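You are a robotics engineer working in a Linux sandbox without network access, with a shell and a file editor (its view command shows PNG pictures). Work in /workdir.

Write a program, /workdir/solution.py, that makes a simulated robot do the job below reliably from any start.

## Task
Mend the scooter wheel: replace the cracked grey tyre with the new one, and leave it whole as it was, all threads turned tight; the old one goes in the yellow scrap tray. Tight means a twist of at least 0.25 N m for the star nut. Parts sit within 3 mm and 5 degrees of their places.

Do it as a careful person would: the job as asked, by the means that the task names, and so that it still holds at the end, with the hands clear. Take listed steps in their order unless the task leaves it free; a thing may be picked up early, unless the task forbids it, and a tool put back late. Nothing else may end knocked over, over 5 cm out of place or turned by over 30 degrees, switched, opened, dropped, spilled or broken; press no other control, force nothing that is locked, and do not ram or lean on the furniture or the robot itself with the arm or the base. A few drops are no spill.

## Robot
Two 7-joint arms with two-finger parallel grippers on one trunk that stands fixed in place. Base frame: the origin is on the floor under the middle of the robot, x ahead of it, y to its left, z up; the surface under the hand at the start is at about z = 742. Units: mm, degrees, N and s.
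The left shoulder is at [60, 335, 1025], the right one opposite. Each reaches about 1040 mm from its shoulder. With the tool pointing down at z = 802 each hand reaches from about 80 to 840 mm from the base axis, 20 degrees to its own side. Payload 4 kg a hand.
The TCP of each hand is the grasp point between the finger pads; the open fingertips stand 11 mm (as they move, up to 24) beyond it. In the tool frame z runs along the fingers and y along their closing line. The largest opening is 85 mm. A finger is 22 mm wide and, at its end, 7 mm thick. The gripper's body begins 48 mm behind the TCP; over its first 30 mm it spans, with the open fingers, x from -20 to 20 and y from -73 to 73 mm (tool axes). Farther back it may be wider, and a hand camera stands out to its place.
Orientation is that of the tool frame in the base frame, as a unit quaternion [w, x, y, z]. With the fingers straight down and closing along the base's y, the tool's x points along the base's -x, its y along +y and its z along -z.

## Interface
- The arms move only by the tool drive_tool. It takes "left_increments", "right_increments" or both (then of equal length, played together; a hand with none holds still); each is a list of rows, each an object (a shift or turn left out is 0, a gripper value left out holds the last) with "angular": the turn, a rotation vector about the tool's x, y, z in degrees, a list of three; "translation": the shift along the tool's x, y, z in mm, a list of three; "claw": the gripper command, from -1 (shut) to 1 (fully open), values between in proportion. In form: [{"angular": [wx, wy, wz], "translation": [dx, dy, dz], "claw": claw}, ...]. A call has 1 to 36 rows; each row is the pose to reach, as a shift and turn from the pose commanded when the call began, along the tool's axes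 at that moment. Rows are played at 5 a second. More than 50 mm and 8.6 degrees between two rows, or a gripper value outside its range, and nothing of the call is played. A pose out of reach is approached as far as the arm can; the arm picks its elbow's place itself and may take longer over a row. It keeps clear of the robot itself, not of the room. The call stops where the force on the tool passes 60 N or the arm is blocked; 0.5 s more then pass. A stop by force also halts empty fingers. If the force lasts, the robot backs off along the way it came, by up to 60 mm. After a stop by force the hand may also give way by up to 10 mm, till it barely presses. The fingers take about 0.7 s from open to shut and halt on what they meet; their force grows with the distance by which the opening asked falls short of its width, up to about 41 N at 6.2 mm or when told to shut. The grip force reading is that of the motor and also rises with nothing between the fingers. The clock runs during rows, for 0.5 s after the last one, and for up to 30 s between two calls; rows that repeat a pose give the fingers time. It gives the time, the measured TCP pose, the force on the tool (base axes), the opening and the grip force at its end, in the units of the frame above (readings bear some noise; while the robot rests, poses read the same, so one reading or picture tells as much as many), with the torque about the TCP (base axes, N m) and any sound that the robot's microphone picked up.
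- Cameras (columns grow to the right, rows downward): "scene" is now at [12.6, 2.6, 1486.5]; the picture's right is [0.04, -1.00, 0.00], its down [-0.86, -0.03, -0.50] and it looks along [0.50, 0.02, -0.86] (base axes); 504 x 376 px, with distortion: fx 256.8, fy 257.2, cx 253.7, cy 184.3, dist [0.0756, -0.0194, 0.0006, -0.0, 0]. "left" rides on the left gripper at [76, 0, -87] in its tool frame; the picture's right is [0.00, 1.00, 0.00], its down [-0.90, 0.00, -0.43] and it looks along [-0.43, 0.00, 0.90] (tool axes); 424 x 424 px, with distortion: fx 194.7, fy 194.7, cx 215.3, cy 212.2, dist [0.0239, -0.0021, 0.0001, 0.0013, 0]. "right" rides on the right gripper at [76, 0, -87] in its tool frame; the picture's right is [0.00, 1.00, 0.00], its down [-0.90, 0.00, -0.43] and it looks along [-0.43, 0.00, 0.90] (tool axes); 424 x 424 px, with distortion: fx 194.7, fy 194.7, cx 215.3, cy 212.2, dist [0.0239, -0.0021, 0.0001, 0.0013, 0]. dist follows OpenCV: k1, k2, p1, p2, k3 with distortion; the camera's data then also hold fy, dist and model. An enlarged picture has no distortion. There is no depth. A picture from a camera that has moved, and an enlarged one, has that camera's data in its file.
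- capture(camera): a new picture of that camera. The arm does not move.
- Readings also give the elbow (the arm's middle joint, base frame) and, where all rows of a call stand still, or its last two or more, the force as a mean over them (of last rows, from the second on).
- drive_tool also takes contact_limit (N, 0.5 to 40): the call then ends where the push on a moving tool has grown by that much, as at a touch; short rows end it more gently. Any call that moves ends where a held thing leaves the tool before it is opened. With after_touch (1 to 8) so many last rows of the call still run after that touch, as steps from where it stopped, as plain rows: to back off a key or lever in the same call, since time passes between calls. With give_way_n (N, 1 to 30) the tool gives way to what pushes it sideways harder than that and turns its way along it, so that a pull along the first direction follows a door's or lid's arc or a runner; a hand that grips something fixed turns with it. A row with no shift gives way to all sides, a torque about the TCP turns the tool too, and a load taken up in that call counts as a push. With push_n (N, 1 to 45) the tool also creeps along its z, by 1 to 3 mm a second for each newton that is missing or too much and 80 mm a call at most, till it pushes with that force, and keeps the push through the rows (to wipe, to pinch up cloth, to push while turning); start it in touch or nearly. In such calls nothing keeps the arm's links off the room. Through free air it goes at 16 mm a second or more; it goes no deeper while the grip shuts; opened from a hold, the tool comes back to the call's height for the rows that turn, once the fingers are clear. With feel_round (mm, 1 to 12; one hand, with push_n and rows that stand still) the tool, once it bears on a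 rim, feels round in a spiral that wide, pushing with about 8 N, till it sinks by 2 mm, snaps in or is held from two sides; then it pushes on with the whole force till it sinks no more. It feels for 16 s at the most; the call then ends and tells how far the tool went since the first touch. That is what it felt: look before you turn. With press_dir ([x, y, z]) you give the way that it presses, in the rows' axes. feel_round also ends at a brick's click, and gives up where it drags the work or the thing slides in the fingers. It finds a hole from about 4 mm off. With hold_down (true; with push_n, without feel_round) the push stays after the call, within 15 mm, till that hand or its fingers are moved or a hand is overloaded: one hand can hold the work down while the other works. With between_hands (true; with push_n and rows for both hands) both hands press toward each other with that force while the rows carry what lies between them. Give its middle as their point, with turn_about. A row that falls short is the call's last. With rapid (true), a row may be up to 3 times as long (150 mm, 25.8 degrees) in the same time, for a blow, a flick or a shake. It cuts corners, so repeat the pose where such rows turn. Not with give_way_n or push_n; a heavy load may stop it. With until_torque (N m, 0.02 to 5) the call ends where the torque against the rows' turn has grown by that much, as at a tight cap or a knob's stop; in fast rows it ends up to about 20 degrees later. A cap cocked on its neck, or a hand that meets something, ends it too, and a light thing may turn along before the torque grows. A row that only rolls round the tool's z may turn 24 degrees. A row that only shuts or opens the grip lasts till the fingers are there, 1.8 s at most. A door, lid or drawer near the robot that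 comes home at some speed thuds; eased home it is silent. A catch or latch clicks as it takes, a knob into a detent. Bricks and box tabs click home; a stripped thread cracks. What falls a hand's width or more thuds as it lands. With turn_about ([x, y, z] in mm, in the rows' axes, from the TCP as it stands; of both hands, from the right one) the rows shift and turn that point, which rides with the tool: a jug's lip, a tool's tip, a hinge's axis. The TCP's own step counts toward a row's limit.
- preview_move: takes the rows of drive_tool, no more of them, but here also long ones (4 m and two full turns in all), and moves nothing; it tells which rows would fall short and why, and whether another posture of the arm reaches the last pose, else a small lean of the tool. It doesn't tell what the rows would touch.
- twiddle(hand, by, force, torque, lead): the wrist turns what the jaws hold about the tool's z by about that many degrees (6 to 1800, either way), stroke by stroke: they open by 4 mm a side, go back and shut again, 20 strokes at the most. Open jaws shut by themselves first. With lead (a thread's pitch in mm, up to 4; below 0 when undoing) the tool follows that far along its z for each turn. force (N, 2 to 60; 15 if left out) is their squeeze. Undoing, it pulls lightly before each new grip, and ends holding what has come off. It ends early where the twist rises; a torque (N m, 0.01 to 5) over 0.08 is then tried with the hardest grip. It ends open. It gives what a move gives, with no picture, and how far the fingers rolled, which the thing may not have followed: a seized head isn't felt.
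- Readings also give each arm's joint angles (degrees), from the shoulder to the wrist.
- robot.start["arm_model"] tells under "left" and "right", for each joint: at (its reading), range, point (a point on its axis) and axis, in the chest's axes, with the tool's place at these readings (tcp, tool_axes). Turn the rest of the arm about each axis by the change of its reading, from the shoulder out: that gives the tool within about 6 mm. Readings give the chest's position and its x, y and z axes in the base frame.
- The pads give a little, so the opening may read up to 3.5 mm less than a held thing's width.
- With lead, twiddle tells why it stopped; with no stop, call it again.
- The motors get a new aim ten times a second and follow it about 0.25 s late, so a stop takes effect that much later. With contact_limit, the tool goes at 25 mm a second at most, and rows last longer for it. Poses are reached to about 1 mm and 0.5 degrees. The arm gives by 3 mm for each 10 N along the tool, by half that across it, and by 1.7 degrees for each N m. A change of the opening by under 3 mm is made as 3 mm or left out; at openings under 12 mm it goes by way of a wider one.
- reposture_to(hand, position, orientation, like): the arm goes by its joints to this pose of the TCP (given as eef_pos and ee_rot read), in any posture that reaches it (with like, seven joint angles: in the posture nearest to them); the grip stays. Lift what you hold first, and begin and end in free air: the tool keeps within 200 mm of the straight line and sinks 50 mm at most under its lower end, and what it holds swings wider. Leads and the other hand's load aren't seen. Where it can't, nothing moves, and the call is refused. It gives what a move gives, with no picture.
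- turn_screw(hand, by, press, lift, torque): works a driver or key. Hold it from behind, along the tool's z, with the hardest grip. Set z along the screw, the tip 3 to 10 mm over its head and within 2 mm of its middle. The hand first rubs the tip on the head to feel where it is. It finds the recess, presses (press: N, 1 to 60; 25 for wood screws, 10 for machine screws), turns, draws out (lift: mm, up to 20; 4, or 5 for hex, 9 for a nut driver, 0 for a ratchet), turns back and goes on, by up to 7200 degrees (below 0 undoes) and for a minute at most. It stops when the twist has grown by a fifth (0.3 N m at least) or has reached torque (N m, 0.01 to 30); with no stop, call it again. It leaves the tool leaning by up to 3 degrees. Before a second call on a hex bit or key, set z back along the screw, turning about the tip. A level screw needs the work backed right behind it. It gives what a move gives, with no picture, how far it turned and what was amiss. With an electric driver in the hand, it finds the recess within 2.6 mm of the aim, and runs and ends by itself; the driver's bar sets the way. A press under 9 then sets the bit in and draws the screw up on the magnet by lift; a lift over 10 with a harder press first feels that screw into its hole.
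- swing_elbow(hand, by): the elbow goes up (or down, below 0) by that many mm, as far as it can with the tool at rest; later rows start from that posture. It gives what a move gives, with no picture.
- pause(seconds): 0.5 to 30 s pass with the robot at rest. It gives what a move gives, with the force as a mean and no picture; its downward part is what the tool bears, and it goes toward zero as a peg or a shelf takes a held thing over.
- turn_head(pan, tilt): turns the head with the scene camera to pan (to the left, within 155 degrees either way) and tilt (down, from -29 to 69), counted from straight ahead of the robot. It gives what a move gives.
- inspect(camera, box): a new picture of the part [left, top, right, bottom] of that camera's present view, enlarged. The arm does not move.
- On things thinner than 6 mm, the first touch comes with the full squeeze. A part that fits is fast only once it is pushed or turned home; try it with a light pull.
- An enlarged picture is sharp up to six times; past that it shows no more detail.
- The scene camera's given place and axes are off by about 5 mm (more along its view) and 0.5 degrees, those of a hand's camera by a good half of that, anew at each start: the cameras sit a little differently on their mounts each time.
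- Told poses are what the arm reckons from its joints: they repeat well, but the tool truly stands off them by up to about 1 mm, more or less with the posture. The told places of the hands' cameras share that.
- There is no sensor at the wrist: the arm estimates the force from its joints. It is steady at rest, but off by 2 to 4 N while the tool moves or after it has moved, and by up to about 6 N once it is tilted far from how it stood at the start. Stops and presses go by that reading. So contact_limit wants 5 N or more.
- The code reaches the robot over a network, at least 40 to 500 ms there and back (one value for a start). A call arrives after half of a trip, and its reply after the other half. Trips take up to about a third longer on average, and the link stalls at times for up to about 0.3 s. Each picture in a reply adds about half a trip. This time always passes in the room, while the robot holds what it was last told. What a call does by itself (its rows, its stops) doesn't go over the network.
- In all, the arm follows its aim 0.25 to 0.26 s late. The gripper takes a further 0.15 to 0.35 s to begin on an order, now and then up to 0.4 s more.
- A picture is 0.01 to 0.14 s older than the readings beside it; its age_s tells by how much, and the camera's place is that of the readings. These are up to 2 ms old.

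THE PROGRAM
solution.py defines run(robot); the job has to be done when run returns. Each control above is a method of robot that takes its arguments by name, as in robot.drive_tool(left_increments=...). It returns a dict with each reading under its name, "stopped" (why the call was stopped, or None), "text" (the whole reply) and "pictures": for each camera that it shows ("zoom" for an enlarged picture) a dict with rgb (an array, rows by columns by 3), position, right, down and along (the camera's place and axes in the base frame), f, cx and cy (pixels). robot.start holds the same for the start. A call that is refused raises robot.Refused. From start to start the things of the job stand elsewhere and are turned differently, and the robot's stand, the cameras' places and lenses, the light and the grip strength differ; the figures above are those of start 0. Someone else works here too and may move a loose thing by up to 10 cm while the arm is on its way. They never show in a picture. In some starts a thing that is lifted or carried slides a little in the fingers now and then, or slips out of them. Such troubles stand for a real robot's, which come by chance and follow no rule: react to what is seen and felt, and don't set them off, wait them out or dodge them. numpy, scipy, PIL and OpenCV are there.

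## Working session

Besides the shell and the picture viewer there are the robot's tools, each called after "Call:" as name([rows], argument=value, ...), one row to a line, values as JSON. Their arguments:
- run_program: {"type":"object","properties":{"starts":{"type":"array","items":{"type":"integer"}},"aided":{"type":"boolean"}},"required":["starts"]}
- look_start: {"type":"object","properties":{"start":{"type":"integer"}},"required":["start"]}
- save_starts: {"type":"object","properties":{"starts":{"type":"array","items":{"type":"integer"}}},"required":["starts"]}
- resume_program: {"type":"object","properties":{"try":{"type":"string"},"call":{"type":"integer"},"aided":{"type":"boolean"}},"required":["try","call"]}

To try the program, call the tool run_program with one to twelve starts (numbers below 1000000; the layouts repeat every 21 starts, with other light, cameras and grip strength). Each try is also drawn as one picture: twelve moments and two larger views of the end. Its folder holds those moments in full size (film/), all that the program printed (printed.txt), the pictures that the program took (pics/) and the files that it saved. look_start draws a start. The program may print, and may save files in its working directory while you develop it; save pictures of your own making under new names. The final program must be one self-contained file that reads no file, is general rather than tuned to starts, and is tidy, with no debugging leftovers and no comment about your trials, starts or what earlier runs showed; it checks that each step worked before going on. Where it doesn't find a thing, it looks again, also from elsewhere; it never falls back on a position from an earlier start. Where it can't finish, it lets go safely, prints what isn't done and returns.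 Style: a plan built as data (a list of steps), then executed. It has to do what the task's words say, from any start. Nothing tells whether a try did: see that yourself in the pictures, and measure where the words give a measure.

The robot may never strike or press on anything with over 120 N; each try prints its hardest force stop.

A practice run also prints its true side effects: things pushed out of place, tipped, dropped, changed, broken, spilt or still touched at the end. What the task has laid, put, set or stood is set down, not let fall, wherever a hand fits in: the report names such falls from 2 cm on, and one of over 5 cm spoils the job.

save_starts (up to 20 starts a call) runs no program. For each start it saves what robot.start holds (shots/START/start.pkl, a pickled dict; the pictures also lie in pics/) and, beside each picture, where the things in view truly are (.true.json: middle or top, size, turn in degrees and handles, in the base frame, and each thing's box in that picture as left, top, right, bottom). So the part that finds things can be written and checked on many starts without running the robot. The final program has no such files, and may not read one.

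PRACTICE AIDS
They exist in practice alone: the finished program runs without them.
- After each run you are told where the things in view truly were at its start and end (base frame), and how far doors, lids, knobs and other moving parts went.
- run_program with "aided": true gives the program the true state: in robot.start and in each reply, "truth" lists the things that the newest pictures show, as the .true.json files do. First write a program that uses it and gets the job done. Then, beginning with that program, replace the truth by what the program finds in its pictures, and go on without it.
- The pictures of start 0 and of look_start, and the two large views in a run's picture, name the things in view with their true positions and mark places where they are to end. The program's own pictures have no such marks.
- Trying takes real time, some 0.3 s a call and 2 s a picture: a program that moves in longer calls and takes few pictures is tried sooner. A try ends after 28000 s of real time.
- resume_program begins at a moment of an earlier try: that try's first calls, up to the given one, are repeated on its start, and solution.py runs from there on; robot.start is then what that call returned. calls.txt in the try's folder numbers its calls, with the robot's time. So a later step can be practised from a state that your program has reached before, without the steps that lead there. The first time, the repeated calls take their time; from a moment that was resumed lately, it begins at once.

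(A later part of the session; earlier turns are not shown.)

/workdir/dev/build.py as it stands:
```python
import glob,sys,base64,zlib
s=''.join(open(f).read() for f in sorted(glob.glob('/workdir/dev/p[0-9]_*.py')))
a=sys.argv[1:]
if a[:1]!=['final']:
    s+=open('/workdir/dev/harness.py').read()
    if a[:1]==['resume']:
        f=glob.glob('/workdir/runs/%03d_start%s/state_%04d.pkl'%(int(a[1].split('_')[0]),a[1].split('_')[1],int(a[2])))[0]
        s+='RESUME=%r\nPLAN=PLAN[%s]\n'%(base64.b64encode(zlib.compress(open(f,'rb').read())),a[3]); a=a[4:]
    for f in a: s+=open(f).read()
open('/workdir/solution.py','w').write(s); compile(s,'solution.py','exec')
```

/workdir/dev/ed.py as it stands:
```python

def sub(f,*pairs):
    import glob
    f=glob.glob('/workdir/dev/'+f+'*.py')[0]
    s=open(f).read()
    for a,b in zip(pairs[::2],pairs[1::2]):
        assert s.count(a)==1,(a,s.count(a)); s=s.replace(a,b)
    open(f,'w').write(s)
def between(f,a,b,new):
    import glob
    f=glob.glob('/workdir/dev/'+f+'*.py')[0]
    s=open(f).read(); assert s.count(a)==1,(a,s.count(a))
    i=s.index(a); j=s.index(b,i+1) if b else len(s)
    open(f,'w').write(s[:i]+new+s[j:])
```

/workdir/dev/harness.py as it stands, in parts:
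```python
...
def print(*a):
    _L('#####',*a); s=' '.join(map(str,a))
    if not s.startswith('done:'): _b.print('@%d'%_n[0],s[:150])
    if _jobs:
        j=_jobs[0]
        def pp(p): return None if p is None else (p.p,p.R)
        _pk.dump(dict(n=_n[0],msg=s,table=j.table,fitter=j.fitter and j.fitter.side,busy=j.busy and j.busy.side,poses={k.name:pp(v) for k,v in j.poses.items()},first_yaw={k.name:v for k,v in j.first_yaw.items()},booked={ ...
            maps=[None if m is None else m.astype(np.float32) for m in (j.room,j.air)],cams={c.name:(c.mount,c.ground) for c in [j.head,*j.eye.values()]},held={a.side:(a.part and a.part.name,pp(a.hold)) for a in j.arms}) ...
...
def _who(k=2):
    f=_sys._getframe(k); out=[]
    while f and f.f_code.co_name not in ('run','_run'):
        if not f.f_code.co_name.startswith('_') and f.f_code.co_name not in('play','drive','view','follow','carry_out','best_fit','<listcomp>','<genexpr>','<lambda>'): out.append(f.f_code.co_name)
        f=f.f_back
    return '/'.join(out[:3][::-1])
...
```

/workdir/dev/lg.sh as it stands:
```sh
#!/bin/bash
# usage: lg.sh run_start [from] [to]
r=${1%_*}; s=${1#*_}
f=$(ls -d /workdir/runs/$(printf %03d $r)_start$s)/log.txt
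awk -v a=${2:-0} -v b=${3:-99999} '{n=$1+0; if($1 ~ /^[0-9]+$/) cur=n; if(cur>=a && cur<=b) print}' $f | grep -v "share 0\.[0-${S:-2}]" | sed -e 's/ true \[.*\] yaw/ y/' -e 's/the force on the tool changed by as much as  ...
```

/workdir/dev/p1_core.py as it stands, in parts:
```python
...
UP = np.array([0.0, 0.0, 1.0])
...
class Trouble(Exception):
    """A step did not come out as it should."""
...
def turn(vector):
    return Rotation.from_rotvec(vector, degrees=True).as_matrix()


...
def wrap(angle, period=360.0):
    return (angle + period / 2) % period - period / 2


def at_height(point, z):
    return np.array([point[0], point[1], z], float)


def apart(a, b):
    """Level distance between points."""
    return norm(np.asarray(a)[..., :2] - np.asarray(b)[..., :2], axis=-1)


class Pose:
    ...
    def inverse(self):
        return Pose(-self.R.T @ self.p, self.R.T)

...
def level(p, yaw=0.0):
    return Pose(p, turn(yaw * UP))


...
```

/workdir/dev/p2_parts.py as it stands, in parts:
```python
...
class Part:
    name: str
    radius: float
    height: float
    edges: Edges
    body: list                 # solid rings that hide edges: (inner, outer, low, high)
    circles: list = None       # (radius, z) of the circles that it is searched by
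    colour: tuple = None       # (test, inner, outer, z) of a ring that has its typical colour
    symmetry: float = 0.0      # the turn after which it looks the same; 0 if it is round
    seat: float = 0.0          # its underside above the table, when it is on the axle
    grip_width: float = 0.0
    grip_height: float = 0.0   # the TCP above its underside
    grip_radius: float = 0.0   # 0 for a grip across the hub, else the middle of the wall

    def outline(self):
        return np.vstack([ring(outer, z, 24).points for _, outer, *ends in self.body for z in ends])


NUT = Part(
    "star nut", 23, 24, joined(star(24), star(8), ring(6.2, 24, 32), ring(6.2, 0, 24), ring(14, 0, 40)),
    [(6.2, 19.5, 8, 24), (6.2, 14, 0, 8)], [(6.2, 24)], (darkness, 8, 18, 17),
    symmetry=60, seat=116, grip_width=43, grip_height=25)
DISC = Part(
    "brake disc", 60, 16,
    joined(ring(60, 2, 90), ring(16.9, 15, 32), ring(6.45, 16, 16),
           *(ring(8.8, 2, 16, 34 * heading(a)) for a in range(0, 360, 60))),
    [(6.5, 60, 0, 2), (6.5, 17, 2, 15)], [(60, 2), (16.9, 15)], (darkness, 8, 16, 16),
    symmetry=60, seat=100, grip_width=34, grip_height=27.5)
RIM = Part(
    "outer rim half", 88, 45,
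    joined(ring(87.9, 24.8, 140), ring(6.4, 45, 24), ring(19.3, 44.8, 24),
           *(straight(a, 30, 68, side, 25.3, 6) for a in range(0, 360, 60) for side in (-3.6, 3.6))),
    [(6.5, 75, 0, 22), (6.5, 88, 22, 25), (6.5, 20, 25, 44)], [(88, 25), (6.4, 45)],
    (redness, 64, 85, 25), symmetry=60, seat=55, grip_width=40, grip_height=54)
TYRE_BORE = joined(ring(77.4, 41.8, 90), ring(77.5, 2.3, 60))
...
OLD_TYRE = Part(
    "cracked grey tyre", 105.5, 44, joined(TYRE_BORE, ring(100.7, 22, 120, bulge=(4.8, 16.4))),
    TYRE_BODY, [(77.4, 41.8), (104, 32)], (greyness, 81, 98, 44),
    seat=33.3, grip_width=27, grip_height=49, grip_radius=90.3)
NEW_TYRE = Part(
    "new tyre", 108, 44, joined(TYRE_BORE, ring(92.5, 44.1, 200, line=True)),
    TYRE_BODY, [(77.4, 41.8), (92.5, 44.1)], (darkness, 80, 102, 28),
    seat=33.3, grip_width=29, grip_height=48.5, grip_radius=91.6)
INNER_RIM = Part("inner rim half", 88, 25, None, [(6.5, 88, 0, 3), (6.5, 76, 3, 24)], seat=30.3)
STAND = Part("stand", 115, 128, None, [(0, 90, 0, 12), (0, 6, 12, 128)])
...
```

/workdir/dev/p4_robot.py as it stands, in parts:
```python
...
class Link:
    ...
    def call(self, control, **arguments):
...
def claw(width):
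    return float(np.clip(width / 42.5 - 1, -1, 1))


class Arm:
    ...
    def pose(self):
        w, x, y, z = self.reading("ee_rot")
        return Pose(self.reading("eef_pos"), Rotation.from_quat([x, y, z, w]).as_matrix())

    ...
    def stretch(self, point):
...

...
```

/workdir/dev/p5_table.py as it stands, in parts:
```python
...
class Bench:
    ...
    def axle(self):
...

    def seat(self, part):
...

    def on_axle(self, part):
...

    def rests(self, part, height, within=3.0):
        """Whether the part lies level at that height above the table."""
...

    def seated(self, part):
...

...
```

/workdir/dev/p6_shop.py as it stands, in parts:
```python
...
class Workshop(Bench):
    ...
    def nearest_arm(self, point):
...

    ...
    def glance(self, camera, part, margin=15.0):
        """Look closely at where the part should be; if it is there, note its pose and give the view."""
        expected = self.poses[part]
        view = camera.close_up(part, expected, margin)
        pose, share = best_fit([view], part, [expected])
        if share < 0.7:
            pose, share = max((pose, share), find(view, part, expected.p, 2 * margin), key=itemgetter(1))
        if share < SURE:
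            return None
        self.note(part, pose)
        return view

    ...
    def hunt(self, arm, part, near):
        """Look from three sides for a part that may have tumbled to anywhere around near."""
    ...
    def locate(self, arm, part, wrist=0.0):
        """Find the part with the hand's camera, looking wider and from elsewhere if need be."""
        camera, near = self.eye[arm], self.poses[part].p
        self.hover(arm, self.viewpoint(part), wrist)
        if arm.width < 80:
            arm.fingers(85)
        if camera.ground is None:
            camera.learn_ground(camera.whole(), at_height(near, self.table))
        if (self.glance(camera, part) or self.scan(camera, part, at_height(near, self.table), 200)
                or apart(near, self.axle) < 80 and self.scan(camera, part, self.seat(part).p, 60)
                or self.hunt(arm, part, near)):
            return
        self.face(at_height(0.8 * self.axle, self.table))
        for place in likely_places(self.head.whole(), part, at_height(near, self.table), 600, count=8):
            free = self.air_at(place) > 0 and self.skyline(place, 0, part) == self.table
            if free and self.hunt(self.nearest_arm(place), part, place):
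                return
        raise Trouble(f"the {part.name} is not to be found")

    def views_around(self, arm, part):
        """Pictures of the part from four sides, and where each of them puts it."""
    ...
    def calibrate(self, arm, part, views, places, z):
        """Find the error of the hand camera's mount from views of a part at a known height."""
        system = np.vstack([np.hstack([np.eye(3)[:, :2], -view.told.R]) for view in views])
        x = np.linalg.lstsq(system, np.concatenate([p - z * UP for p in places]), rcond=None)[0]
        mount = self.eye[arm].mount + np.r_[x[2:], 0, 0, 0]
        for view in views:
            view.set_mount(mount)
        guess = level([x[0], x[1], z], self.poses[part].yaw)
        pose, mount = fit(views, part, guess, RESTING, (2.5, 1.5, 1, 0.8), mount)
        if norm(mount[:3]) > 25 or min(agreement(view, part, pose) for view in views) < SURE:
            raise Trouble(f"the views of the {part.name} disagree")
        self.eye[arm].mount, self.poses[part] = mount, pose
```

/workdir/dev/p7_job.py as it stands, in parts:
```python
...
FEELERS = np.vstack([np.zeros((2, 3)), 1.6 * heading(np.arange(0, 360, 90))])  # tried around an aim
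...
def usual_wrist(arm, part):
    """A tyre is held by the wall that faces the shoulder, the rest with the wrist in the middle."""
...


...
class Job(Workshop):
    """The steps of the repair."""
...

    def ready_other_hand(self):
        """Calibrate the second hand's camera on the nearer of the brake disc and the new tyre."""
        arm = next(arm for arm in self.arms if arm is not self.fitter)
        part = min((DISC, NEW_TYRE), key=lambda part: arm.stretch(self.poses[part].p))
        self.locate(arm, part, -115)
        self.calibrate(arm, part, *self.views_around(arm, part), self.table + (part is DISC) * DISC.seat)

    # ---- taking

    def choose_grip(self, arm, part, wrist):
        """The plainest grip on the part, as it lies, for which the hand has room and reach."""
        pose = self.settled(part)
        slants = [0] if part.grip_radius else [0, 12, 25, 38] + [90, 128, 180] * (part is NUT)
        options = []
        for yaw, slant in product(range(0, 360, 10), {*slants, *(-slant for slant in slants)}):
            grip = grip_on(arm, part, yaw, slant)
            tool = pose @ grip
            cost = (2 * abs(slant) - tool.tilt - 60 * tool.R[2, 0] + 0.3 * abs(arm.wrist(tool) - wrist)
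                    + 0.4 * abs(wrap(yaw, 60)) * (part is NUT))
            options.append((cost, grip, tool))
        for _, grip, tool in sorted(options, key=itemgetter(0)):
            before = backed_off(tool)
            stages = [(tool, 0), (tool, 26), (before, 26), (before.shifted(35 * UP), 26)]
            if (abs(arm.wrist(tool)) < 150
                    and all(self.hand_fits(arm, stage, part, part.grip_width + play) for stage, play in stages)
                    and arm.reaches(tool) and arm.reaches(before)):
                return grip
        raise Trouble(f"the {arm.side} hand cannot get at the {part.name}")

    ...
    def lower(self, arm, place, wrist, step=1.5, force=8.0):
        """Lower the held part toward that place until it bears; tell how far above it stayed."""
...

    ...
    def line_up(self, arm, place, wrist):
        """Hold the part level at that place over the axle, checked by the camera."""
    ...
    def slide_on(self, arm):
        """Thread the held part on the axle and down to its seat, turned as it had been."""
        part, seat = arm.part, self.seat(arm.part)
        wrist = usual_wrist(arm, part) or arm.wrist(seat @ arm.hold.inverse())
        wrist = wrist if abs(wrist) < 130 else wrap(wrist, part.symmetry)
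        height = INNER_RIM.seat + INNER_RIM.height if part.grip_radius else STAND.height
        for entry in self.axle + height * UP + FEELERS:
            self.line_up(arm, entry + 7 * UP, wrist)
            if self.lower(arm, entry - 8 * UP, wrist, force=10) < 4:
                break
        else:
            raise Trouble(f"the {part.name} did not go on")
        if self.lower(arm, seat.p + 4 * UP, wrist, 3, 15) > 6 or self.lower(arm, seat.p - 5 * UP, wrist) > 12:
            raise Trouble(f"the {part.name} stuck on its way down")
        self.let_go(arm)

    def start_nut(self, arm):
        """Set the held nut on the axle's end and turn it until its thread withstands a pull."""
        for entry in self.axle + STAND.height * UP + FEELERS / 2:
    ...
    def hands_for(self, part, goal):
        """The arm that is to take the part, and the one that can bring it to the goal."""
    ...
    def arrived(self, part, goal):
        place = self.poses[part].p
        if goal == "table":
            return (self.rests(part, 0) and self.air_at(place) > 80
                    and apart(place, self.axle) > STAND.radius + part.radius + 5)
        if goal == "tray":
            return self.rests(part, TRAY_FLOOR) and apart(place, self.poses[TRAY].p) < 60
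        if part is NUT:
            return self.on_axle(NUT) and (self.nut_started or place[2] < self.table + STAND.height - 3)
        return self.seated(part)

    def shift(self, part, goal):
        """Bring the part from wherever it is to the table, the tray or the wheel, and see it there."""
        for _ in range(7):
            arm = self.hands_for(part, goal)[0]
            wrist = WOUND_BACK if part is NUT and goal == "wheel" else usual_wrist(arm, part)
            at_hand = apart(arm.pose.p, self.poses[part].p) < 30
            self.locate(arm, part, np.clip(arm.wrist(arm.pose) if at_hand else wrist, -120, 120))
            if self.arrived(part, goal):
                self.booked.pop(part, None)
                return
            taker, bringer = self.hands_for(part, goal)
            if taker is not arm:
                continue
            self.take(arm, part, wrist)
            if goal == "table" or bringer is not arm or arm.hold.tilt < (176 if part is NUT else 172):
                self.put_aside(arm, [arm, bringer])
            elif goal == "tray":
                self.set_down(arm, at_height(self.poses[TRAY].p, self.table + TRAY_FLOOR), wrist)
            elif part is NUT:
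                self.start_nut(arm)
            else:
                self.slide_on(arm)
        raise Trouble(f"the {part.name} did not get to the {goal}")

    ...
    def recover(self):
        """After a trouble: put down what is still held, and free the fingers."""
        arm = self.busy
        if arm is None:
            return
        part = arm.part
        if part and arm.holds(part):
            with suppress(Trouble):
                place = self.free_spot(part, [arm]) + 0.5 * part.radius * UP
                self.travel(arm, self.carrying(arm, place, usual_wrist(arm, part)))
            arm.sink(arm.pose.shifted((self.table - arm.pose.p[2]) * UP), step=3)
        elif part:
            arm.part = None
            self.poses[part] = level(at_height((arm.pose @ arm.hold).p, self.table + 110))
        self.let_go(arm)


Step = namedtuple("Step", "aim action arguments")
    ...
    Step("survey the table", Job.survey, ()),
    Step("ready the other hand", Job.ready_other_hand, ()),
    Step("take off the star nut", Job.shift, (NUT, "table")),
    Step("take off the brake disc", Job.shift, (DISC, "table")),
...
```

```bash
cd /workdir/dev && W=150 S=4 ./lg.sh 21_14 180 235 | grep -v "tilt 17[0-9]"; grep "calibrate" /workdir/runs/021_start14/log.txt | head -1; grep "rim half \[" /workdir/runs/021_start14/log.txt | head -4 | cut -c1-200
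```

```text
180 t573 shift/take r [467.1 -265.5 800.5] yaw 7.6 tilt 0.4 F [0.0 0.5 -3.5] Tz -0.13 w 39.1 g 32.0 J347 5 112 4
    181 take/check_hold/glance outer rim half [ 467.09 -265.29  746.47] yaw 18.1 tilt 0.1 share 0.96 ERR [ 0.1 -0.2 -0. ] y -102.0 tilt 0
182 t578 slide_on/line_up/travel r [711.5 -225.5 921.0] yaw 7.3 tilt 0.3 F [1.2 -1.3 -3.1] Tz -0.02 w 39.1 g 31.6 J347 6 41 1
    183 line_up/check_hold/glance outer rim half [ 711.76 -225.41  866.89] yaw 17.7 tilt 0.1 share 0.93 ERR [ 0.7 -0.4 -0.6] y -102.0 tilt 0
184 t582 slide_on/lower/sink r [712.1 -225.4 905.8] yaw 6.8 tilt 0.3 F [0.0 -1.0 -2.1] Tz -0.04 w 39.1 g 32.2 J347 6 43 0
185 t586 slide_on/lower/sink r [711.4 -225.0 845.0] yaw 7.3 tilt 0.3 F [2.8 -0.8 -2.2] Tz 0.13 w 39.1 g 31.9 J347 6 49 1
186 t589 slide_on/lower/sink r [711.5 -225.1 841.2] yaw 7.3 tilt 0.4 F [1.2 -2.2 -1.6] Tz 0.09 w 38.9 g 31.8 J347 6 49 1 stopped in row 7: TOUCH
187 t590 slide_on/let_go/fingers r [711.6 -225.1 841.5] yaw 7.3 tilt 0.4 F [1.0 -2.0 0.1] Tz 0.01 w 51.5 g 0.1 J347 6 49 1
188 t592 slide_on/let_go/move r [711.1 -225.4 871.2] yaw 7.3 tilt 0.4 F [0.4 -1.3 -0.9] Tz -0.06 w 51.5 g 0.1 J347 6 47 1
189 t594 locate/hover/travel r [711.5 -224.9 902.3] yaw 7.3 tilt 0.3 F [0.2 -1.6 -0.7] Tz -0.1 w 51.5 g 0.0 J347 6 42 0
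190 t595 shift/locate/fingers r [711.5 -224.9 902.2] yaw 7.3 tilt 0.3 F [0.3 -1.5 -0.8] Tz -0.1 w 85.1 g 0.0 J347 6 42 0
    191 shift/locate/glance outer rim half [ 712.06 -225.24  787.22] yaw 20.1 tilt 0.5 share 0.93 ERR [ 1.2 -0.1 -0.3] y -100.0 tilt 0
##### done: refit the outer rim half
192 t599 locate/hover/travel r [542.6 -85.4 787.9] yaw 26.8 tilt 0.2 F [0.4 -1.1 -0.8] Tz -0.09 w 85.1 g 0.2 J347 1 86 1
    193 shift/locate/glance brake disc [542.32 -85.36 731.97] yaw 35.5 tilt 0.0 share 1.00 ERR [ 0.3 -0.4 -0. ] y -85.0 tilt 0
194 t601 take/straddle/fingers r [542.8 -85.4 788.1] yaw 26.8 tilt 0.2 F [0.4 -1.2 -0.9] Tz -0.08 w 60.5 g 0.1 J347 1 85 1
195 t602 take/straddle/travel r [542.9 -85.0 783.0] yaw 25.4 tilt 0.2 F [1.0 -2.3 0.1] Tz -0.15 w 60.5 g 0.2 J347 1 85 -1
    196 take/straddle/glance brake disc [542.34 -85.4  731.81] yaw 35.5 tilt 0.1 share 0.99 ERR [ 0.3 -0.4 -0.2] y -85.0 tilt 0
197 t605 take/straddle/sink r [542.1 -85.3 759.2] yaw 25.4 tilt 0.3 F [0.0 -2.0 -0.1] Tz -0.06 w 60.5 g 0.0 J347 1 86 -1
    198 take/straddle/glance brake disc [542.04 -85.42 731.8 ] yaw 35.6 tilt 0.1 share 0.96 ERR [ 0.  -0.4 -0.2] y -85.0 tilt 0
199 t606 take/straddle/sink r [542.5 -85.1 759.7] yaw 25.9 tilt 0.5 F [-1.5 -1.4 0.2] Tz -0.01 w 60.5 g 0.0 J347 1 86 0
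200 t608 shift/take/fingers r [542.4 -85.3 759.5] yaw 25.9 tilt 0.5 F [-1.4 -1.4 0.7] Tz -0.03 w 33.6 g 32.0 J347 1 86 0
201 t610 shift/take r [541.6 -85.6 774.3] yaw 25.9 tilt 0.5 F [0.7 -1.9 -3.3] Tz -0.09 w 33.6 g 32.1 J347 1 86 0
    202 take/check_hold/glance brake disc [541.67 -85.34 746.38] yaw 35.6 tilt 0.1 share 0.95 ERR [ 0.7 -0.3 -0.6] y -84.0 tilt 0
203 t612 slide_on/line_up/travel r [602.8 -135.6 856.4] yaw 19.5 tilt 0.7 F [-1.4 -0.5 -0.4] Tz -0.1 w 0.0 g 25.4 J347 2 73 2 stopped in row 7: the he
##### trouble (refit the brake disc): stopped in row 7: the held thing left the tool; the commanded pose is now the measured one
204 t614 recover/let_go/fingers r [602.9 -135.8 856.3] yaw 19.3 tilt 0.6 F [-1.2 -0.8 -0.5] Tz -0.1 w 43.2 g 0.1 J347 2 73 2
205 t615 recover/let_go/move r [603.1 -135.8 886.5] yaw 19.3 tilt 0.6 F [0.5 -0.4 -0.1] Tz -0.04 w 43.2 g 0.1 J347 2 71 2
206 t617 locate/hover/travel r [602.3 -135.7 898.9] yaw 19.3 tilt 0.3 F [2.2 -1.8 -0.7] Tz -0.02 w 43.2 g 0.1 J347 2 70 1
207 t619 shift/locate/fingers r [602.3 -135.7 898.9] yaw 19.3 tilt 0.3 F [2.2 -1.9 -0.9] Tz -0.01 w 85.1 g 0.1 J347 2 70 1
    210 locate/scan/find brake disc [ 578.83 -113.07  731.91] yaw 37.0 tilt 0.1 share 1.00 ERR [-0.2 -0.1 -0.1] y -83.0 tilt 0
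211 t622 take/straddle/fingers r [602.3 -135.7 899.0] yaw 19.3 tilt 0.3 F [2.2 -1.8 -1.0] Tz -0.02 w 60.5 g 0.1 J347 2 70 1
212 t624 take/straddle/travel r [579.2 -113.5 783.5] yaw 27.2 tilt 0.2 F [1.2 -0.7 -0.1] Tz -0.02 w 60.5 g 0.2 J347 0 80 5
    213 take/straddle/glance brake disc [ 578.82 -112.85  731.83] yaw -23.0 tilt 0.1 share 0.99 ERR [-0.2  0.1 -0.2] y -83.0 tilt 0
214 t627 take/straddle/sink r [578.7 -112.4 759.1] yaw 27.2 tilt 0.2 F [0.4 -2.3 0.6] Tz 0.01 w 60.5 g 0.0 J347 0 81 5
    215 take/straddle/glance brake disc [ 578.99 -112.94  731.75] yaw -22.9 tilt 0.0 share 0.99 ERR [-0.   0.1 -0.3] y -83.0 tilt 0
216 t629 take/straddle/sink r [578.9 -112.3 759.8] yaw 27.2 tilt 0.3 F [0.6 -1.1 0.1] Tz -0.04 w 60.5 g 0.2 J347 0 80 5
217 t631 shift/take/fingers r [578.9 -112.2 759.6] yaw 27.2 tilt 0.3 F [0.6 -1.4 0.1] Tz -0.06 w 33.6 g 31.8 J347 0 80 5
218 t632 shift/take r [579.1 -113.3 774.2] yaw 27.2 tilt 0.3 F [1.3 -3.3 -2.1] Tz -0.07 w 33.6 g 31.8 J347 0 80 5
    219 take/check_hold/glance brake disc [ 578.94 -113.07  746.74] yaw -22.9 tilt 0.1 share 0.96 ERR [-0.1 -0.1 -0.3] y -83.0 tilt 0
220 t637 slide_on/line_up/travel r [711.4 -225.3 894.6] yaw 67.3 tilt 0.2 F [0.7 0.6 -2.2] Tz -0.18 w 32.9 g 31.7 J347 -9 43 55
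    221 line_up/check_hold/glance brake disc [ 711.48 -225.38  866.84] yaw 22.2 tilt 0.1 share 0.95 ERR [ 0.5 -0.4 -0.2] y -38.0 tilt 0
222 t640 slide_on/lower/sink r [711.9 -224.6 879.6] yaw 67.7 tilt 0.1 F [0.1 -2.0 -1.2] Tz 0.04 w 32.9 g 31.6 J347 -9 45 55
223 t642 slide_on/lower/sink r [712.0 -225.1 863.9] yaw 67.7 tilt 0.2 F [1.2 -1.2 -3.8] Tz 0.03 w 32.9 g 32.2 J347 -9 46 55
224 t645 slide_on/lower/sink r [711.6 -224.8 859.6] yaw 67.7 tilt 0.2 F [1.6 -0.5 -0.6] Tz -0.03 w 32.9 g 32.2 J347 -9 46 55 stopped in row 7: TOUCH
225 t646 slide_on/let_go/fingers r [711.6 -224.8 859.6] yaw 67.7 tilt 0.2 F [2.3 -0.3 -1.0] Tz -0.01 w 46.5 g 0.1 J347 -9 46 55
226 t648 slide_on/let_go/move r [711.1 -225.0 889.2] yaw 67.7 tilt 0.2 F [0.5 -0.3 -0.3] Tz -0.04 w 46.5 g 0.1 J347 -9 44 55
227 t650 locate/hover/travel r [711.9 -224.4 902.1] yaw 67.7 tilt 0.2 F [0.3 -1.2 0.1] Tz -0.09 w 46.5 g 0.0 J347 -9 42 55
228 t651 shift/locate/fingers r [711.9 -224.5 902.2] yaw 67.7 tilt 0.3 F [-1.4 -1.1 0.7] Tz -0.11 w 85.1 g 0.1 J347 -9 42 55
    229 shift/locate/glance brake disc [ 711.69 -225.22  832.03] yaw 22.7 tilt 0.1 share 0.97 ERR [ 0.7 -0.2  0. ] y -37.0 tilt 0
##### done: refit the brake disc
230 t654 locate/hover/travel r [611.8 -371.1 855.6] yaw 116.0 tilt 0.3 F [0.5 -0.9 -0.7] Tz -0.09 w 85.1 g 0.0 J347 -21 78 107
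    231 shift/locate/glance star nut [ 612.07 -370.23  732.02] yaw 121.1 tilt 0.2 share 0.96 ERR [ 0.1 -0.2  0. ] y 1.0 tilt 0
232 t656 take/straddle/fingers r [611.8 -371.1 855.5] yaw 116.0 tilt 0.3 F [0.6 -1.0 -0.7] Tz -0.13 w 69.2 g 0.0 J347 -21 78 107
233 t658 take/straddle/travel r [612.3 -370.6 781.1] yaw 121.0 tilt 0.2 F [0.1 -2.6 -0.9] Tz -0.06 w 69.2 g 0.2 J347 -21 82 110
    234 take/straddle/glance star nut [ 612.1  -369.97  732.  ] yaw 121.1 tilt 0.0 share 0.98 ERR [0.1 0.  0. ] y 1.0 tilt 0
    234 take/straddle/glance star nut [ 612.1  -369.96  764.  ] yaw 121.1 tilt 180.0 share 0.62 ERR [0.1 0.  8. ] y 1.0 tilt 0
235 t661 take/straddle/sink r [612.6 -369.2 756.5] yaw 121.0 tilt 0.3 F [0.8 -1.0 -0.1] Tz -0.01 w 69.2 g 0.0 J347 -20 82 109
    10 measure_wheel/calibrate brake disc [ 711.56 -225.03  831.89] yaw 17.5 tilt 0.0 share 0.74 
    83 shift/locate/glance outer rim half [ 711.6  -224.86  787.09] yaw 8.5 tilt 0.2 share 0.72 ERR [ 0.6  0.2 -0.4] true [711.0, -225.0, 810.0] yaw -103.0 tilt 0
    86 take/straddle/glance outer rim half [ 711.7  -224.73  786.82] yaw 10.6 tilt 0.1 share 0.68 ERR [ 0.7  0.3 -0.7] true [711.0, -225.0, 810.0] yaw -103.0 tilt 0
    86 straddle/glance/find outer rim half [ 711.7  -224.72  786.81] yaw 17.5 tilt 0.2 share 0.89 ERR [ 0.7  0.3 -0.7] true [711.0, -225.0, 810.0] yaw -103.0 tilt 0
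    88 take/straddle/glance outer rim half [ 711.63 -224.68  787.03] yaw 17.6 tilt 0.1 share 0.91 ERR [ 0.6  0.4 -0.5] true [711.0, -225.0, 810.0] yaw -103.0 tilt 0
```

```bash
cd /workdir/dev && W=170 S=0 ./lg.sh 21_11 25 34; W=170 S=2 ./lg.sh 21_18 86 100
```

```text
    25 scan_from_head/scan/find new tyre [623.08 634.17 738.35] yaw -0.0 tilt 0.3 share 0.96 ERR [-1.  -0.9  1.4] y -101.0 tilt 0
##### done: survey the table
26 t66 locate/hover/travel r [522.6 -17.4 950.2] yaw 115.1 tilt 0.3 F [-0.1 0.7 -0.6] Tz 0.09 w 85.1 g 0.0 J347 -30 69 68
27 t69 locate/hover/travel r [545.7 148.2 919.1] yaw 159.7 tilt 0.3 F [1.5 -0.1 0.2] Tz 0.02 w 85.1 g 0.0 J347 -34 28 107
    29 ready_other_hand/locate/glance brake disc [691.88 290.5  836.6 ] yaw 40.6 tilt 0.1 share 0.73 ERR [ 2.9  0.5 -1.4] y -79.0 tilt 0
30 t71 views_around/hover/travel r [549.3 150.8 917.8] yaw 159.6 tilt 0.2 F [0.9 1.3 0.3] Tz 0.0 w 85.1 g 0.1 J347 -34 27 107
    31 ready_other_hand/views_around/glance brake disc [691.78 290.52 836.47] yaw 40.6 tilt 0.1 share 0.71 ERR [ 2.8  0.5 -1.5] y -79.0 tilt 0
32 t76 views_around/hover/travel r [542.2 143.3 932.5] yaw 44.2 tilt 0.3 F [1.5 1.5 -0.1] Tz -0.02 w 85.1 g 0.1 J347 -21 30 -6
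##### trouble (ready the other hand): the brake disc got out of sight while it was measured
34 t77 recover/let_go/fingers r [542.3 143.3 932.5] yaw 44.2 tilt 0.3 F [1.6 1.5 -0.1] Tz -0.02 w 85.1 g 0.1 J347 -21 30 -6
86 t383 take/straddle/sink r [662.6 -41.7 845.5] yaw 22.5 tilt 0.1 F [0.4 0.1 0.8] Tz 0.07 w 66.4 g 0.0 J347 4 45 -1
    87 take/straddle/glance outer rim half [662.33 -42.25 792.04] yaw -27.5 tilt 1.3 share 0.81 ERR [-0.2 -0.1  0.5] y -87.0 tilt 0
88 t384 take/straddle/sink r [661.6 -42.6 845.7] yaw 22.4 tilt 0.4 F [1.2 0.4 0.8] Tz -0.05 w 66.4 g 0.0 J347 5 46 -1
89 t386 shift/take/fingers r [662.0 -42.4 845.6] yaw 22.4 tilt 0.4 F [1.3 0.6 0.2] Tz -0.06 w 39.2 g 41.9 J347 5 46 -1
90 t388 shift/take r [662.3 -42.8 872.8] yaw 22.4 tilt 0.4 F [-1.2 -0.2 -0.7] Tz -0.08 w 22.7 g 1.4 J347 5 44 -1 stopped in row 6: the held thing left the tool
##### trouble (take off the outer rim half): stopped in row 6: the held thing left the tool; the commanded pose is now the measured one
91 t389 recover/let_go/fingers r [662.2 -42.5 872.7] yaw 22.4 tilt 0.4 F [-0.8 -0.3 -0.9] Tz -0.09 w 43.1 g 0.0 J347 5 43 -1
92 t391 recover/let_go/move r [662.1 -42.5 903.3] yaw 22.4 tilt 0.4 F [-0.1 -1.0 -1.2] Tz -0.08 w 43.1 g 0.1 J347 5 40 -2
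93 t392 locate/hover/travel r [663.6 -42.4 935.3] yaw 22.4 tilt 0.1 F [1.0 -0.5 -0.7] Tz -0.02 w 43.1 g 0.1 J347 5 34 -2
94 t394 shift/locate/fingers r [663.6 -42.4 935.3] yaw 22.4 tilt 0.1 F [1.0 -0.6 -0.7] Tz -0.02 w 85.1 g 0.1 J347 5 34 -2
```

```bash
cd /workdir/dev && python - <<'E'
from ed import *
between('p7','    def ready_other_hand(self):','    # ---- taking','')
sub('p7','''    Step("ready the other hand", Job.ready_other_hand, ()),
''','',
'''            arm = self.hands_for(part, goal)[0]
''','''            arm = self.ready(self.hands_for(part, goal)[0])
''',
'product(range(0, 360, 10), {','product(range(0, 360, 15), {',
'''                    + 0.4 * abs(wrap(yaw, 60)) * (part is NUT))''','''                    + 0.7 * abs(wrap(yaw - part.grip_turns[0], part.grip_turns[1])))''',
'''            arm.part = None
            self.poses[part] = level(at_height((arm.pose @ arm.hold).p, self.table + 110))
''','''            arm.part, lost = None, arm.pose @ arm.hold
            self.poses[part] = level(at_height(lost.p, self.table + 110), lost.yaw)
''',
'''        part, seat = arm.part, self.seat(arm.part)
        wrist = usual_wrist(arm, part) or arm.wrist(seat @ arm.hold.inverse())
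        wrist = wrist if abs(wrist) < 130 else wrap(wrist, part.symmetry)
        height = INNER_RIM.seat + INNER_RIM.height if part.grip_radius else STAND.height
        for entry in self.axle + height * UP + FEELERS:
            self.line_up(arm, entry + 7 * UP, wrist)
            if self.lower(arm, entry - 8 * UP, wrist, force=10) < 4:
                break
        else:
            raise Trouble(f"the {part.name} did not go on")
        if self.lower(arm, seat.p + 4 * UP, wrist, 3, 15) > 6 or self.lower(arm, seat.p - 5 * UP, wrist) > 12:
''','''        part, seat = arm.part, self.seat(arm.part)

        def wrist():
            angle = usual_wrist(arm, part) or arm.wrist(seat @ arm.hold.inverse())
            return angle if abs(angle) < 130 else wrap(angle, part.symmetry)

        height = INNER_RIM.seat + INNER_RIM.height if part.grip_radius else STAND.height
        for entry in self.axle + height * UP + FEELERS:
            self.line_up(arm, entry + 7 * UP, wrist())
            if self.lower(arm, entry - 8 * UP, wrist(), force=10) < 4:
                break
        else:
            raise Trouble(f"the {part.name} did not go on")
        if (self.lower(arm, seat.p + 4 * UP, wrist(), 3, 15) > 6
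                or self.lower(arm, seat.p - 5 * UP, wrist()) > 12):
''',
'''        return self.seated(part)

''','''        twist = wrap(self.poses[part].yaw - self.seat(part).yaw, part.symmetry or 1)
        return self.seated(part) and abs(twist) < 4

''')
sub('p2','''    grip_radius: float = 0.0   # 0 for a grip across the hub, else the middle of the wall
''','''    grip_radius: float = 0.0   # 0 for a grip across the hub, else the middle of the wall
    grip_turns: tuple = (0, 1)  # the first turn at which a grip sits best, and the step to the next
''','grip_width=43, grip_height=25)','grip_width=43, grip_height=25, grip_turns=(0, 60))',
'grip_width=34, grip_height=27.5)','grip_width=33, grip_height=27.5, grip_turns=(15, 30))',
'grip_width=40, grip_height=54)','grip_width=39, grip_height=54, grip_turns=(15, 30))')
sub('p6','self.hunt(self.nearest_arm(place), part, place)','self.hunt(self.ready(self.nearest_arm(place)), part, place)',
'''        self.eye[arm].mount, self.poses[part] = mount, pose
''','''        self.eye[arm].mount, self.poses[part] = mount, pose

    def ready(self, arm):
        """The arm, its camera calibrated before its first use on the nearest part that lies level."""
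        if not self.eye[arm].mount.any():
            heights = {part: part.seat * self.seated(part) for part in (DISC, RIM, NEW_TYRE)
                       if self.seated(part) or self.rests(part, 0)}
            part = min(heights, key=lambda part: arm.stretch(self.poses[part].p) + part.radius)
            self.locate(arm, part, -115)
            self.calibrate(arm, part, *self.views_around(arm, part), self.table + heights[part])
        return arm
''','if share < 0.7:','if share < 0.8:')
E
cat > x3.py <<'E'

# ---- deliberate drops for testing the recovery
DROP_P=globals().get('DROP_P',1.0); DROP_PARTS=globals().get('DROP_PARTS',(NUT,DISC,RIM,OLD_TYRE,NEW_TYRE))
_play0=Arm.play; _dropped=set(); _rng=[]
def _play(self,rows,**o):
    j=_jobs[0]; who=_who()
    if self.part in DROP_PARTS and who.endswith('travel') and len(rows)>8:
        if not _rng: _rng.append(np.random.default_rng(int(j.axle[0]*1000)))
        key=(self.part.name,'line_up' in who)
        if key not in _dropped and (key[1] or self.part is not NEW_TYRE):
            _dropped.add(key)
            if _rng[0].random()<DROP_P:
                d=[apart((self.pose@Pose(r['translation'],turn(r['angular']))@self.hold).p,j.axle) for r in rows]
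                ks=[k for k in range(2,len(rows)-3) if 15<d[k]<self.part.radius+130]
                k=int(_rng[0].choice(ks))
                rows=[dict(r) for r in rows[:k+1]]; rows[max(k-2,0)]['claw']=claw(self.width+8)
                _play0(self,rows,**o); r=dict(self.link.call('pause',seconds=1)); r['stopped']='DROP %s at %d: left the tool'%(self.part.name,d[k])
                return r
    return _play0(self,rows,**o)
Arm.play=_play
_loc0=Job.locate
def _loc(self,arm,part,wrist=0.0):
    _loc0(self,arm,part,wrist); P=self.poses[part]; t=_truth.get(part.name,({},0))[0]
    if self.air is not None and (P.tilt>4 or t.get('tilt',0)>4 or not(self.rests(part,0) or self.on_axle(part) or self.rests(part,4))):
        _b.print('  @%d %s r%d z%d tilt %d/%s'%(_n[0],part.name,apart(P.p,self.axle),P.p[2]-self.table,P.tilt,t.get('tilt')))
Job.locate=_loc
E
python build.py x3.py
```

```text
(no output)
```

Call:
run_program(starts=[11,22,24,32], aided=true)

```text
start 11: the program ran to its end; ended at 434 s after 108 calls; force stops 0; side effects: none; picture: runs/022_start11/film.png
truly, at the start (base frame, mm): new tyre middle [624.0, 635.0, 759.0], turned -101.0 degrees; outer rim half middle [689.0, 290.0, 815.0], turned -79.0 degrees; brake disc middle [689.0, 290.0, 846.0], turned -79.0 degrees; star nut middle [689.0, 290.0, 866.0], turned -79.0 degrees; cracked grey tyre middle [689.0, 290.0, 792.0], turned -79.0 degrees; yellow scrap tray top [744.0, -56.0, 742.0], turned 101.0 degrees
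truly, at the end (base frame, mm): new tyre middle [624.0, 635.0, 759.0], turned -101.0 degrees; outer rim half middle [689.0, 290.0, 815.0], turned -79.0 degrees; brake disc middle [689.0, 290.0, 846.0], turned -79.0 degrees; star nut middle [703.0, 413.0, 750.0], turned 105.0 degrees; cracked grey tyre middle [689.0, 290.0, 793.0], turned -79.0 degrees; yellow scrap tray top [744.0, -56.0, 742.0], turned 101.0 degrees
@41 trouble (take off the star nut): DROP star nut at 100: left the tool
  @48 star nut r124 z23 tilt 179/135
@58 trouble (take off the star nut): no room to turn the star nut over
  @64 star nut r124 z23 tilt 179/180
@73 trouble (take off the star nut): no room to turn the star nut over
  @79 star nut r124 z24 tilt 179/180
@88 trouble (take off the star nut): no room to turn the star nut over
  @94 star nut r123 z23 tilt 179/180
@103 trouble (take off the star nut): no room to turn the star nut over
@108 not done: take off the star nut; take off the brake disc; take off the outer rim half; put the cracked tyre in the scrap tray; fit the new tyre; refit

start 22: the program ran to its end; ended at 827 s after 243 calls; force stops 0; side effects: none; picture: runs/022_start22/film.png
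truly, at the start (base frame, mm): new tyre middle [727.0, 113.0, 768.0], turned -109.0 degrees; outer rim half middle [710.0, -143.0, 823.0], turned -96.0 degrees; brake disc middle [710.0, -143.0, 854.0], turned -96.0 degrees; star nut middle [710.0, -143.0, 874.0], turned -96.0 degrees; cracked grey tyre middle [710.0, -143.0, 801.0], turned -96.0 degrees; yellow scrap tray top [662.0, -490.0, 750.0], turned 84.0 degrees; yellow scrap tray middle [662.0, -490.0, 761.0], turned -96.0 degrees
truly, at the end (base frame, mm): new tyre middle [727.0, 113.0, 768.0], turned -109.0 degrees; outer rim half middle [710.0, -143.0, 823.0], turned -96.0 degrees; brake disc middle [710.0, -143.0, 854.0], turned -96.0 degrees; star nut middle [433.0, -450.0, 767.0], turned -23.0 degrees; cracked grey tyre middle [710.0, -143.0, 801.0], turned -96.0 degrees; yellow scrap tray top [662.0, -490.0, 750.0], turned 84.0 degrees
@40 trouble (take off the star nut): DROP star nut at 130: left the tool
  @125 star nut r272 z19 tilt 94/90
@128 trouble (take off the star nut): the star nut has moved
  @134 star nut r406 z0 tilt 4/90
@137 trouble (take off the star nut): the star nut has moved
@197 trouble (take off the star nut): the right hand cannot reach [ 184. -378.  935.]
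@239 trouble (take off the star nut): the right hand cannot reach [ 185. -384.  935.]
@243 not done: take off the star nut; take off the brake disc; take off the outer rim half; put the cracked tyre in the scrap tray; fit the new tyre; refit

start 24: the program ran to its end; ended at 900 s after 396 calls; force stops 0; side effects: none; picture: runs/022_start24/film.png
truly, at the start (base frame, mm): new tyre middle [552.0, 428.0, 762.0], turned -150.0 degrees; outer rim half middle [717.0, 186.0, 818.0], turned -81.0 degrees; brake disc middle [717.0, 186.0, 849.0], turned -81.0 degrees; star nut middle [717.0, 186.0, 869.0], turned -81.0 degrees; cracked grey tyre middle [717.0, 186.0, 795.0], turned -81.0 degrees; yellow scrap tray top [761.0, -162.0, 745.0], turned 99.0 degrees
truly, at the end (base frame, mm): inner rim half middle [718.0, 186.0, 783.0], turned -65.0 degrees; new tyre middle [717.0, 185.0, 796.0], turned 143.0 degrees; outer rim half middle [528.0, 25.0, 763.0], turned -106.0 degrees; brake disc middle [513.0, 231.0, 749.0], turned -84.0 degrees; star nut middle [399.0, 164.0, 753.0], turned 81.0 degrees; cracked grey tyre middle [762.0, -158.0, 766.0], turned -111.0 degrees; yellow scrap tray top [761.0, -162.0, 745.0], turned 99.0 degrees
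@41 trouble (take off the star nut): DROP star nut at 56: left the tool
  @66 star nut r29 z123 tilt 90/90
@75 trouble (take off the star nut): the left hand cannot reach [402. 315. 785.]
@95 trouble (take off the brake disc): DROP brake disc at 179: left the tool
@133 trouble (take off the outer rim half): DROP outer rim half at 108: left the tool
  @154 outer rim half r149 z40 tilt 32/33
@189 trouble (put the cracked tyre in the scrap tray): DROP cracked grey tyre at 108: left the tool
  @225 cracked grey tyre r40 z40 tilt 25/25
  @230 cracked grey tyre r40 z40 tilt 25/25
@240 trouble (put the cracked tyre in the scrap tray): stopped in row 6 (left hand): the held thing left the tool; the commanded pose is now the measured o
  @269 cracked grey tyre r31 z40 tilt 25/26
@322 trouble (fit the new tyre): DROP new tyre at 20: left the tool
  @346 new tyre r40 z40 tilt 25/25
@372 trouble (refit the outer rim half): the left hand fell short of [529.  25. 829.]
@377 trouble (refit the outer rim half): the left hand fell short of [529.  25. 829.]
@382 trouble (refit the outer rim half): the left hand fell short of [529.  25. 829.]
@387 trouble (refit the outer rim half): the left hand fell short of [529.  25. 829.]
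@392 trouble (refit the outer rim half): the left hand fell short of [529.  25. 829.]
@396 not done: refit the outer rim half; refit the brake disc; refit the star nut and turn it tight; clear the hands and look the work over

start 32: the program ran to its end; ended at 951 s after 464 calls; force stops 0; side effects: none; picture: runs/022_start32/film.png
truly, at the start (base frame, mm): new tyre middle [624.0, 635.0, 759.0], turned -101.0 degrees; outer rim half middle [689.0, 290.0, 815.0], turned -79.0 degrees; brake disc middle [689.0, 290.0, 846.0], turned -79.0 degrees; star nut middle [689.0, 290.0, 866.0], turned -79.0 degrees; cracked grey tyre middle [689.0, 290.0, 792.0], turned -79.0 degrees; yellow scrap tray top [744.0, -56.0, 742.0], turned 101.0 degrees
truly, at the end (base frame, mm): 
@40 trouble (take off the star nut): DROP star nut at 82: left the tool
  @45 star nut r51 z102 tilt 0/0
@76 trouble (take off the brake disc): DROP brake disc at 109: left the tool
  @97 brake disc r120 z46 tilt 51/51
@128 trouble (take off the outer rim half): DROP outer rim half at 158: left the tool
  @149 outer rim half r132 z46 tilt 39/39
@184 trouble (put the cracked tyre in the scrap tray): DROP cracked grey tyre at 73: left the tool
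  @213 cracked grey tyre r22 z41 tilt 25/26
@244 trouble (fit the new tyre): DROP new tyre at 37: left the tool
  @269 new tyre r24 z41 tilt 25/26
@301 trouble (refit the outer rim half): DROP outer rim half at 128: left the tool
  @322 outer rim half r158 z38 tilt 32/32
@376 trouble (refit the brake disc): DROP brake disc at 178: left the tool
@419 trouble (refit the star nut and turn it tight): DROP star nut at 30: left the tool
  @424 star nut r7 z95 tilt 6/61
@427 trouble (refit the star nut and turn it tight): the star nut has moved
  @437 star nut r41 z124 tilt 7/61
@440 trouble (refit the star nut and turn it tight): the star nut has moved
  @444 star nut r42 z123 tilt 3/61
@447 trouble (refit the star nut and turn it tight): the star nut has moved
  @457 star nut r45 z126 tilt 3/61
@460 trouble (refit the star nut and turn it tight): the star nut has moved
@464 not done: refit the star nut and turn it tight; clear the hands and look the work over
```

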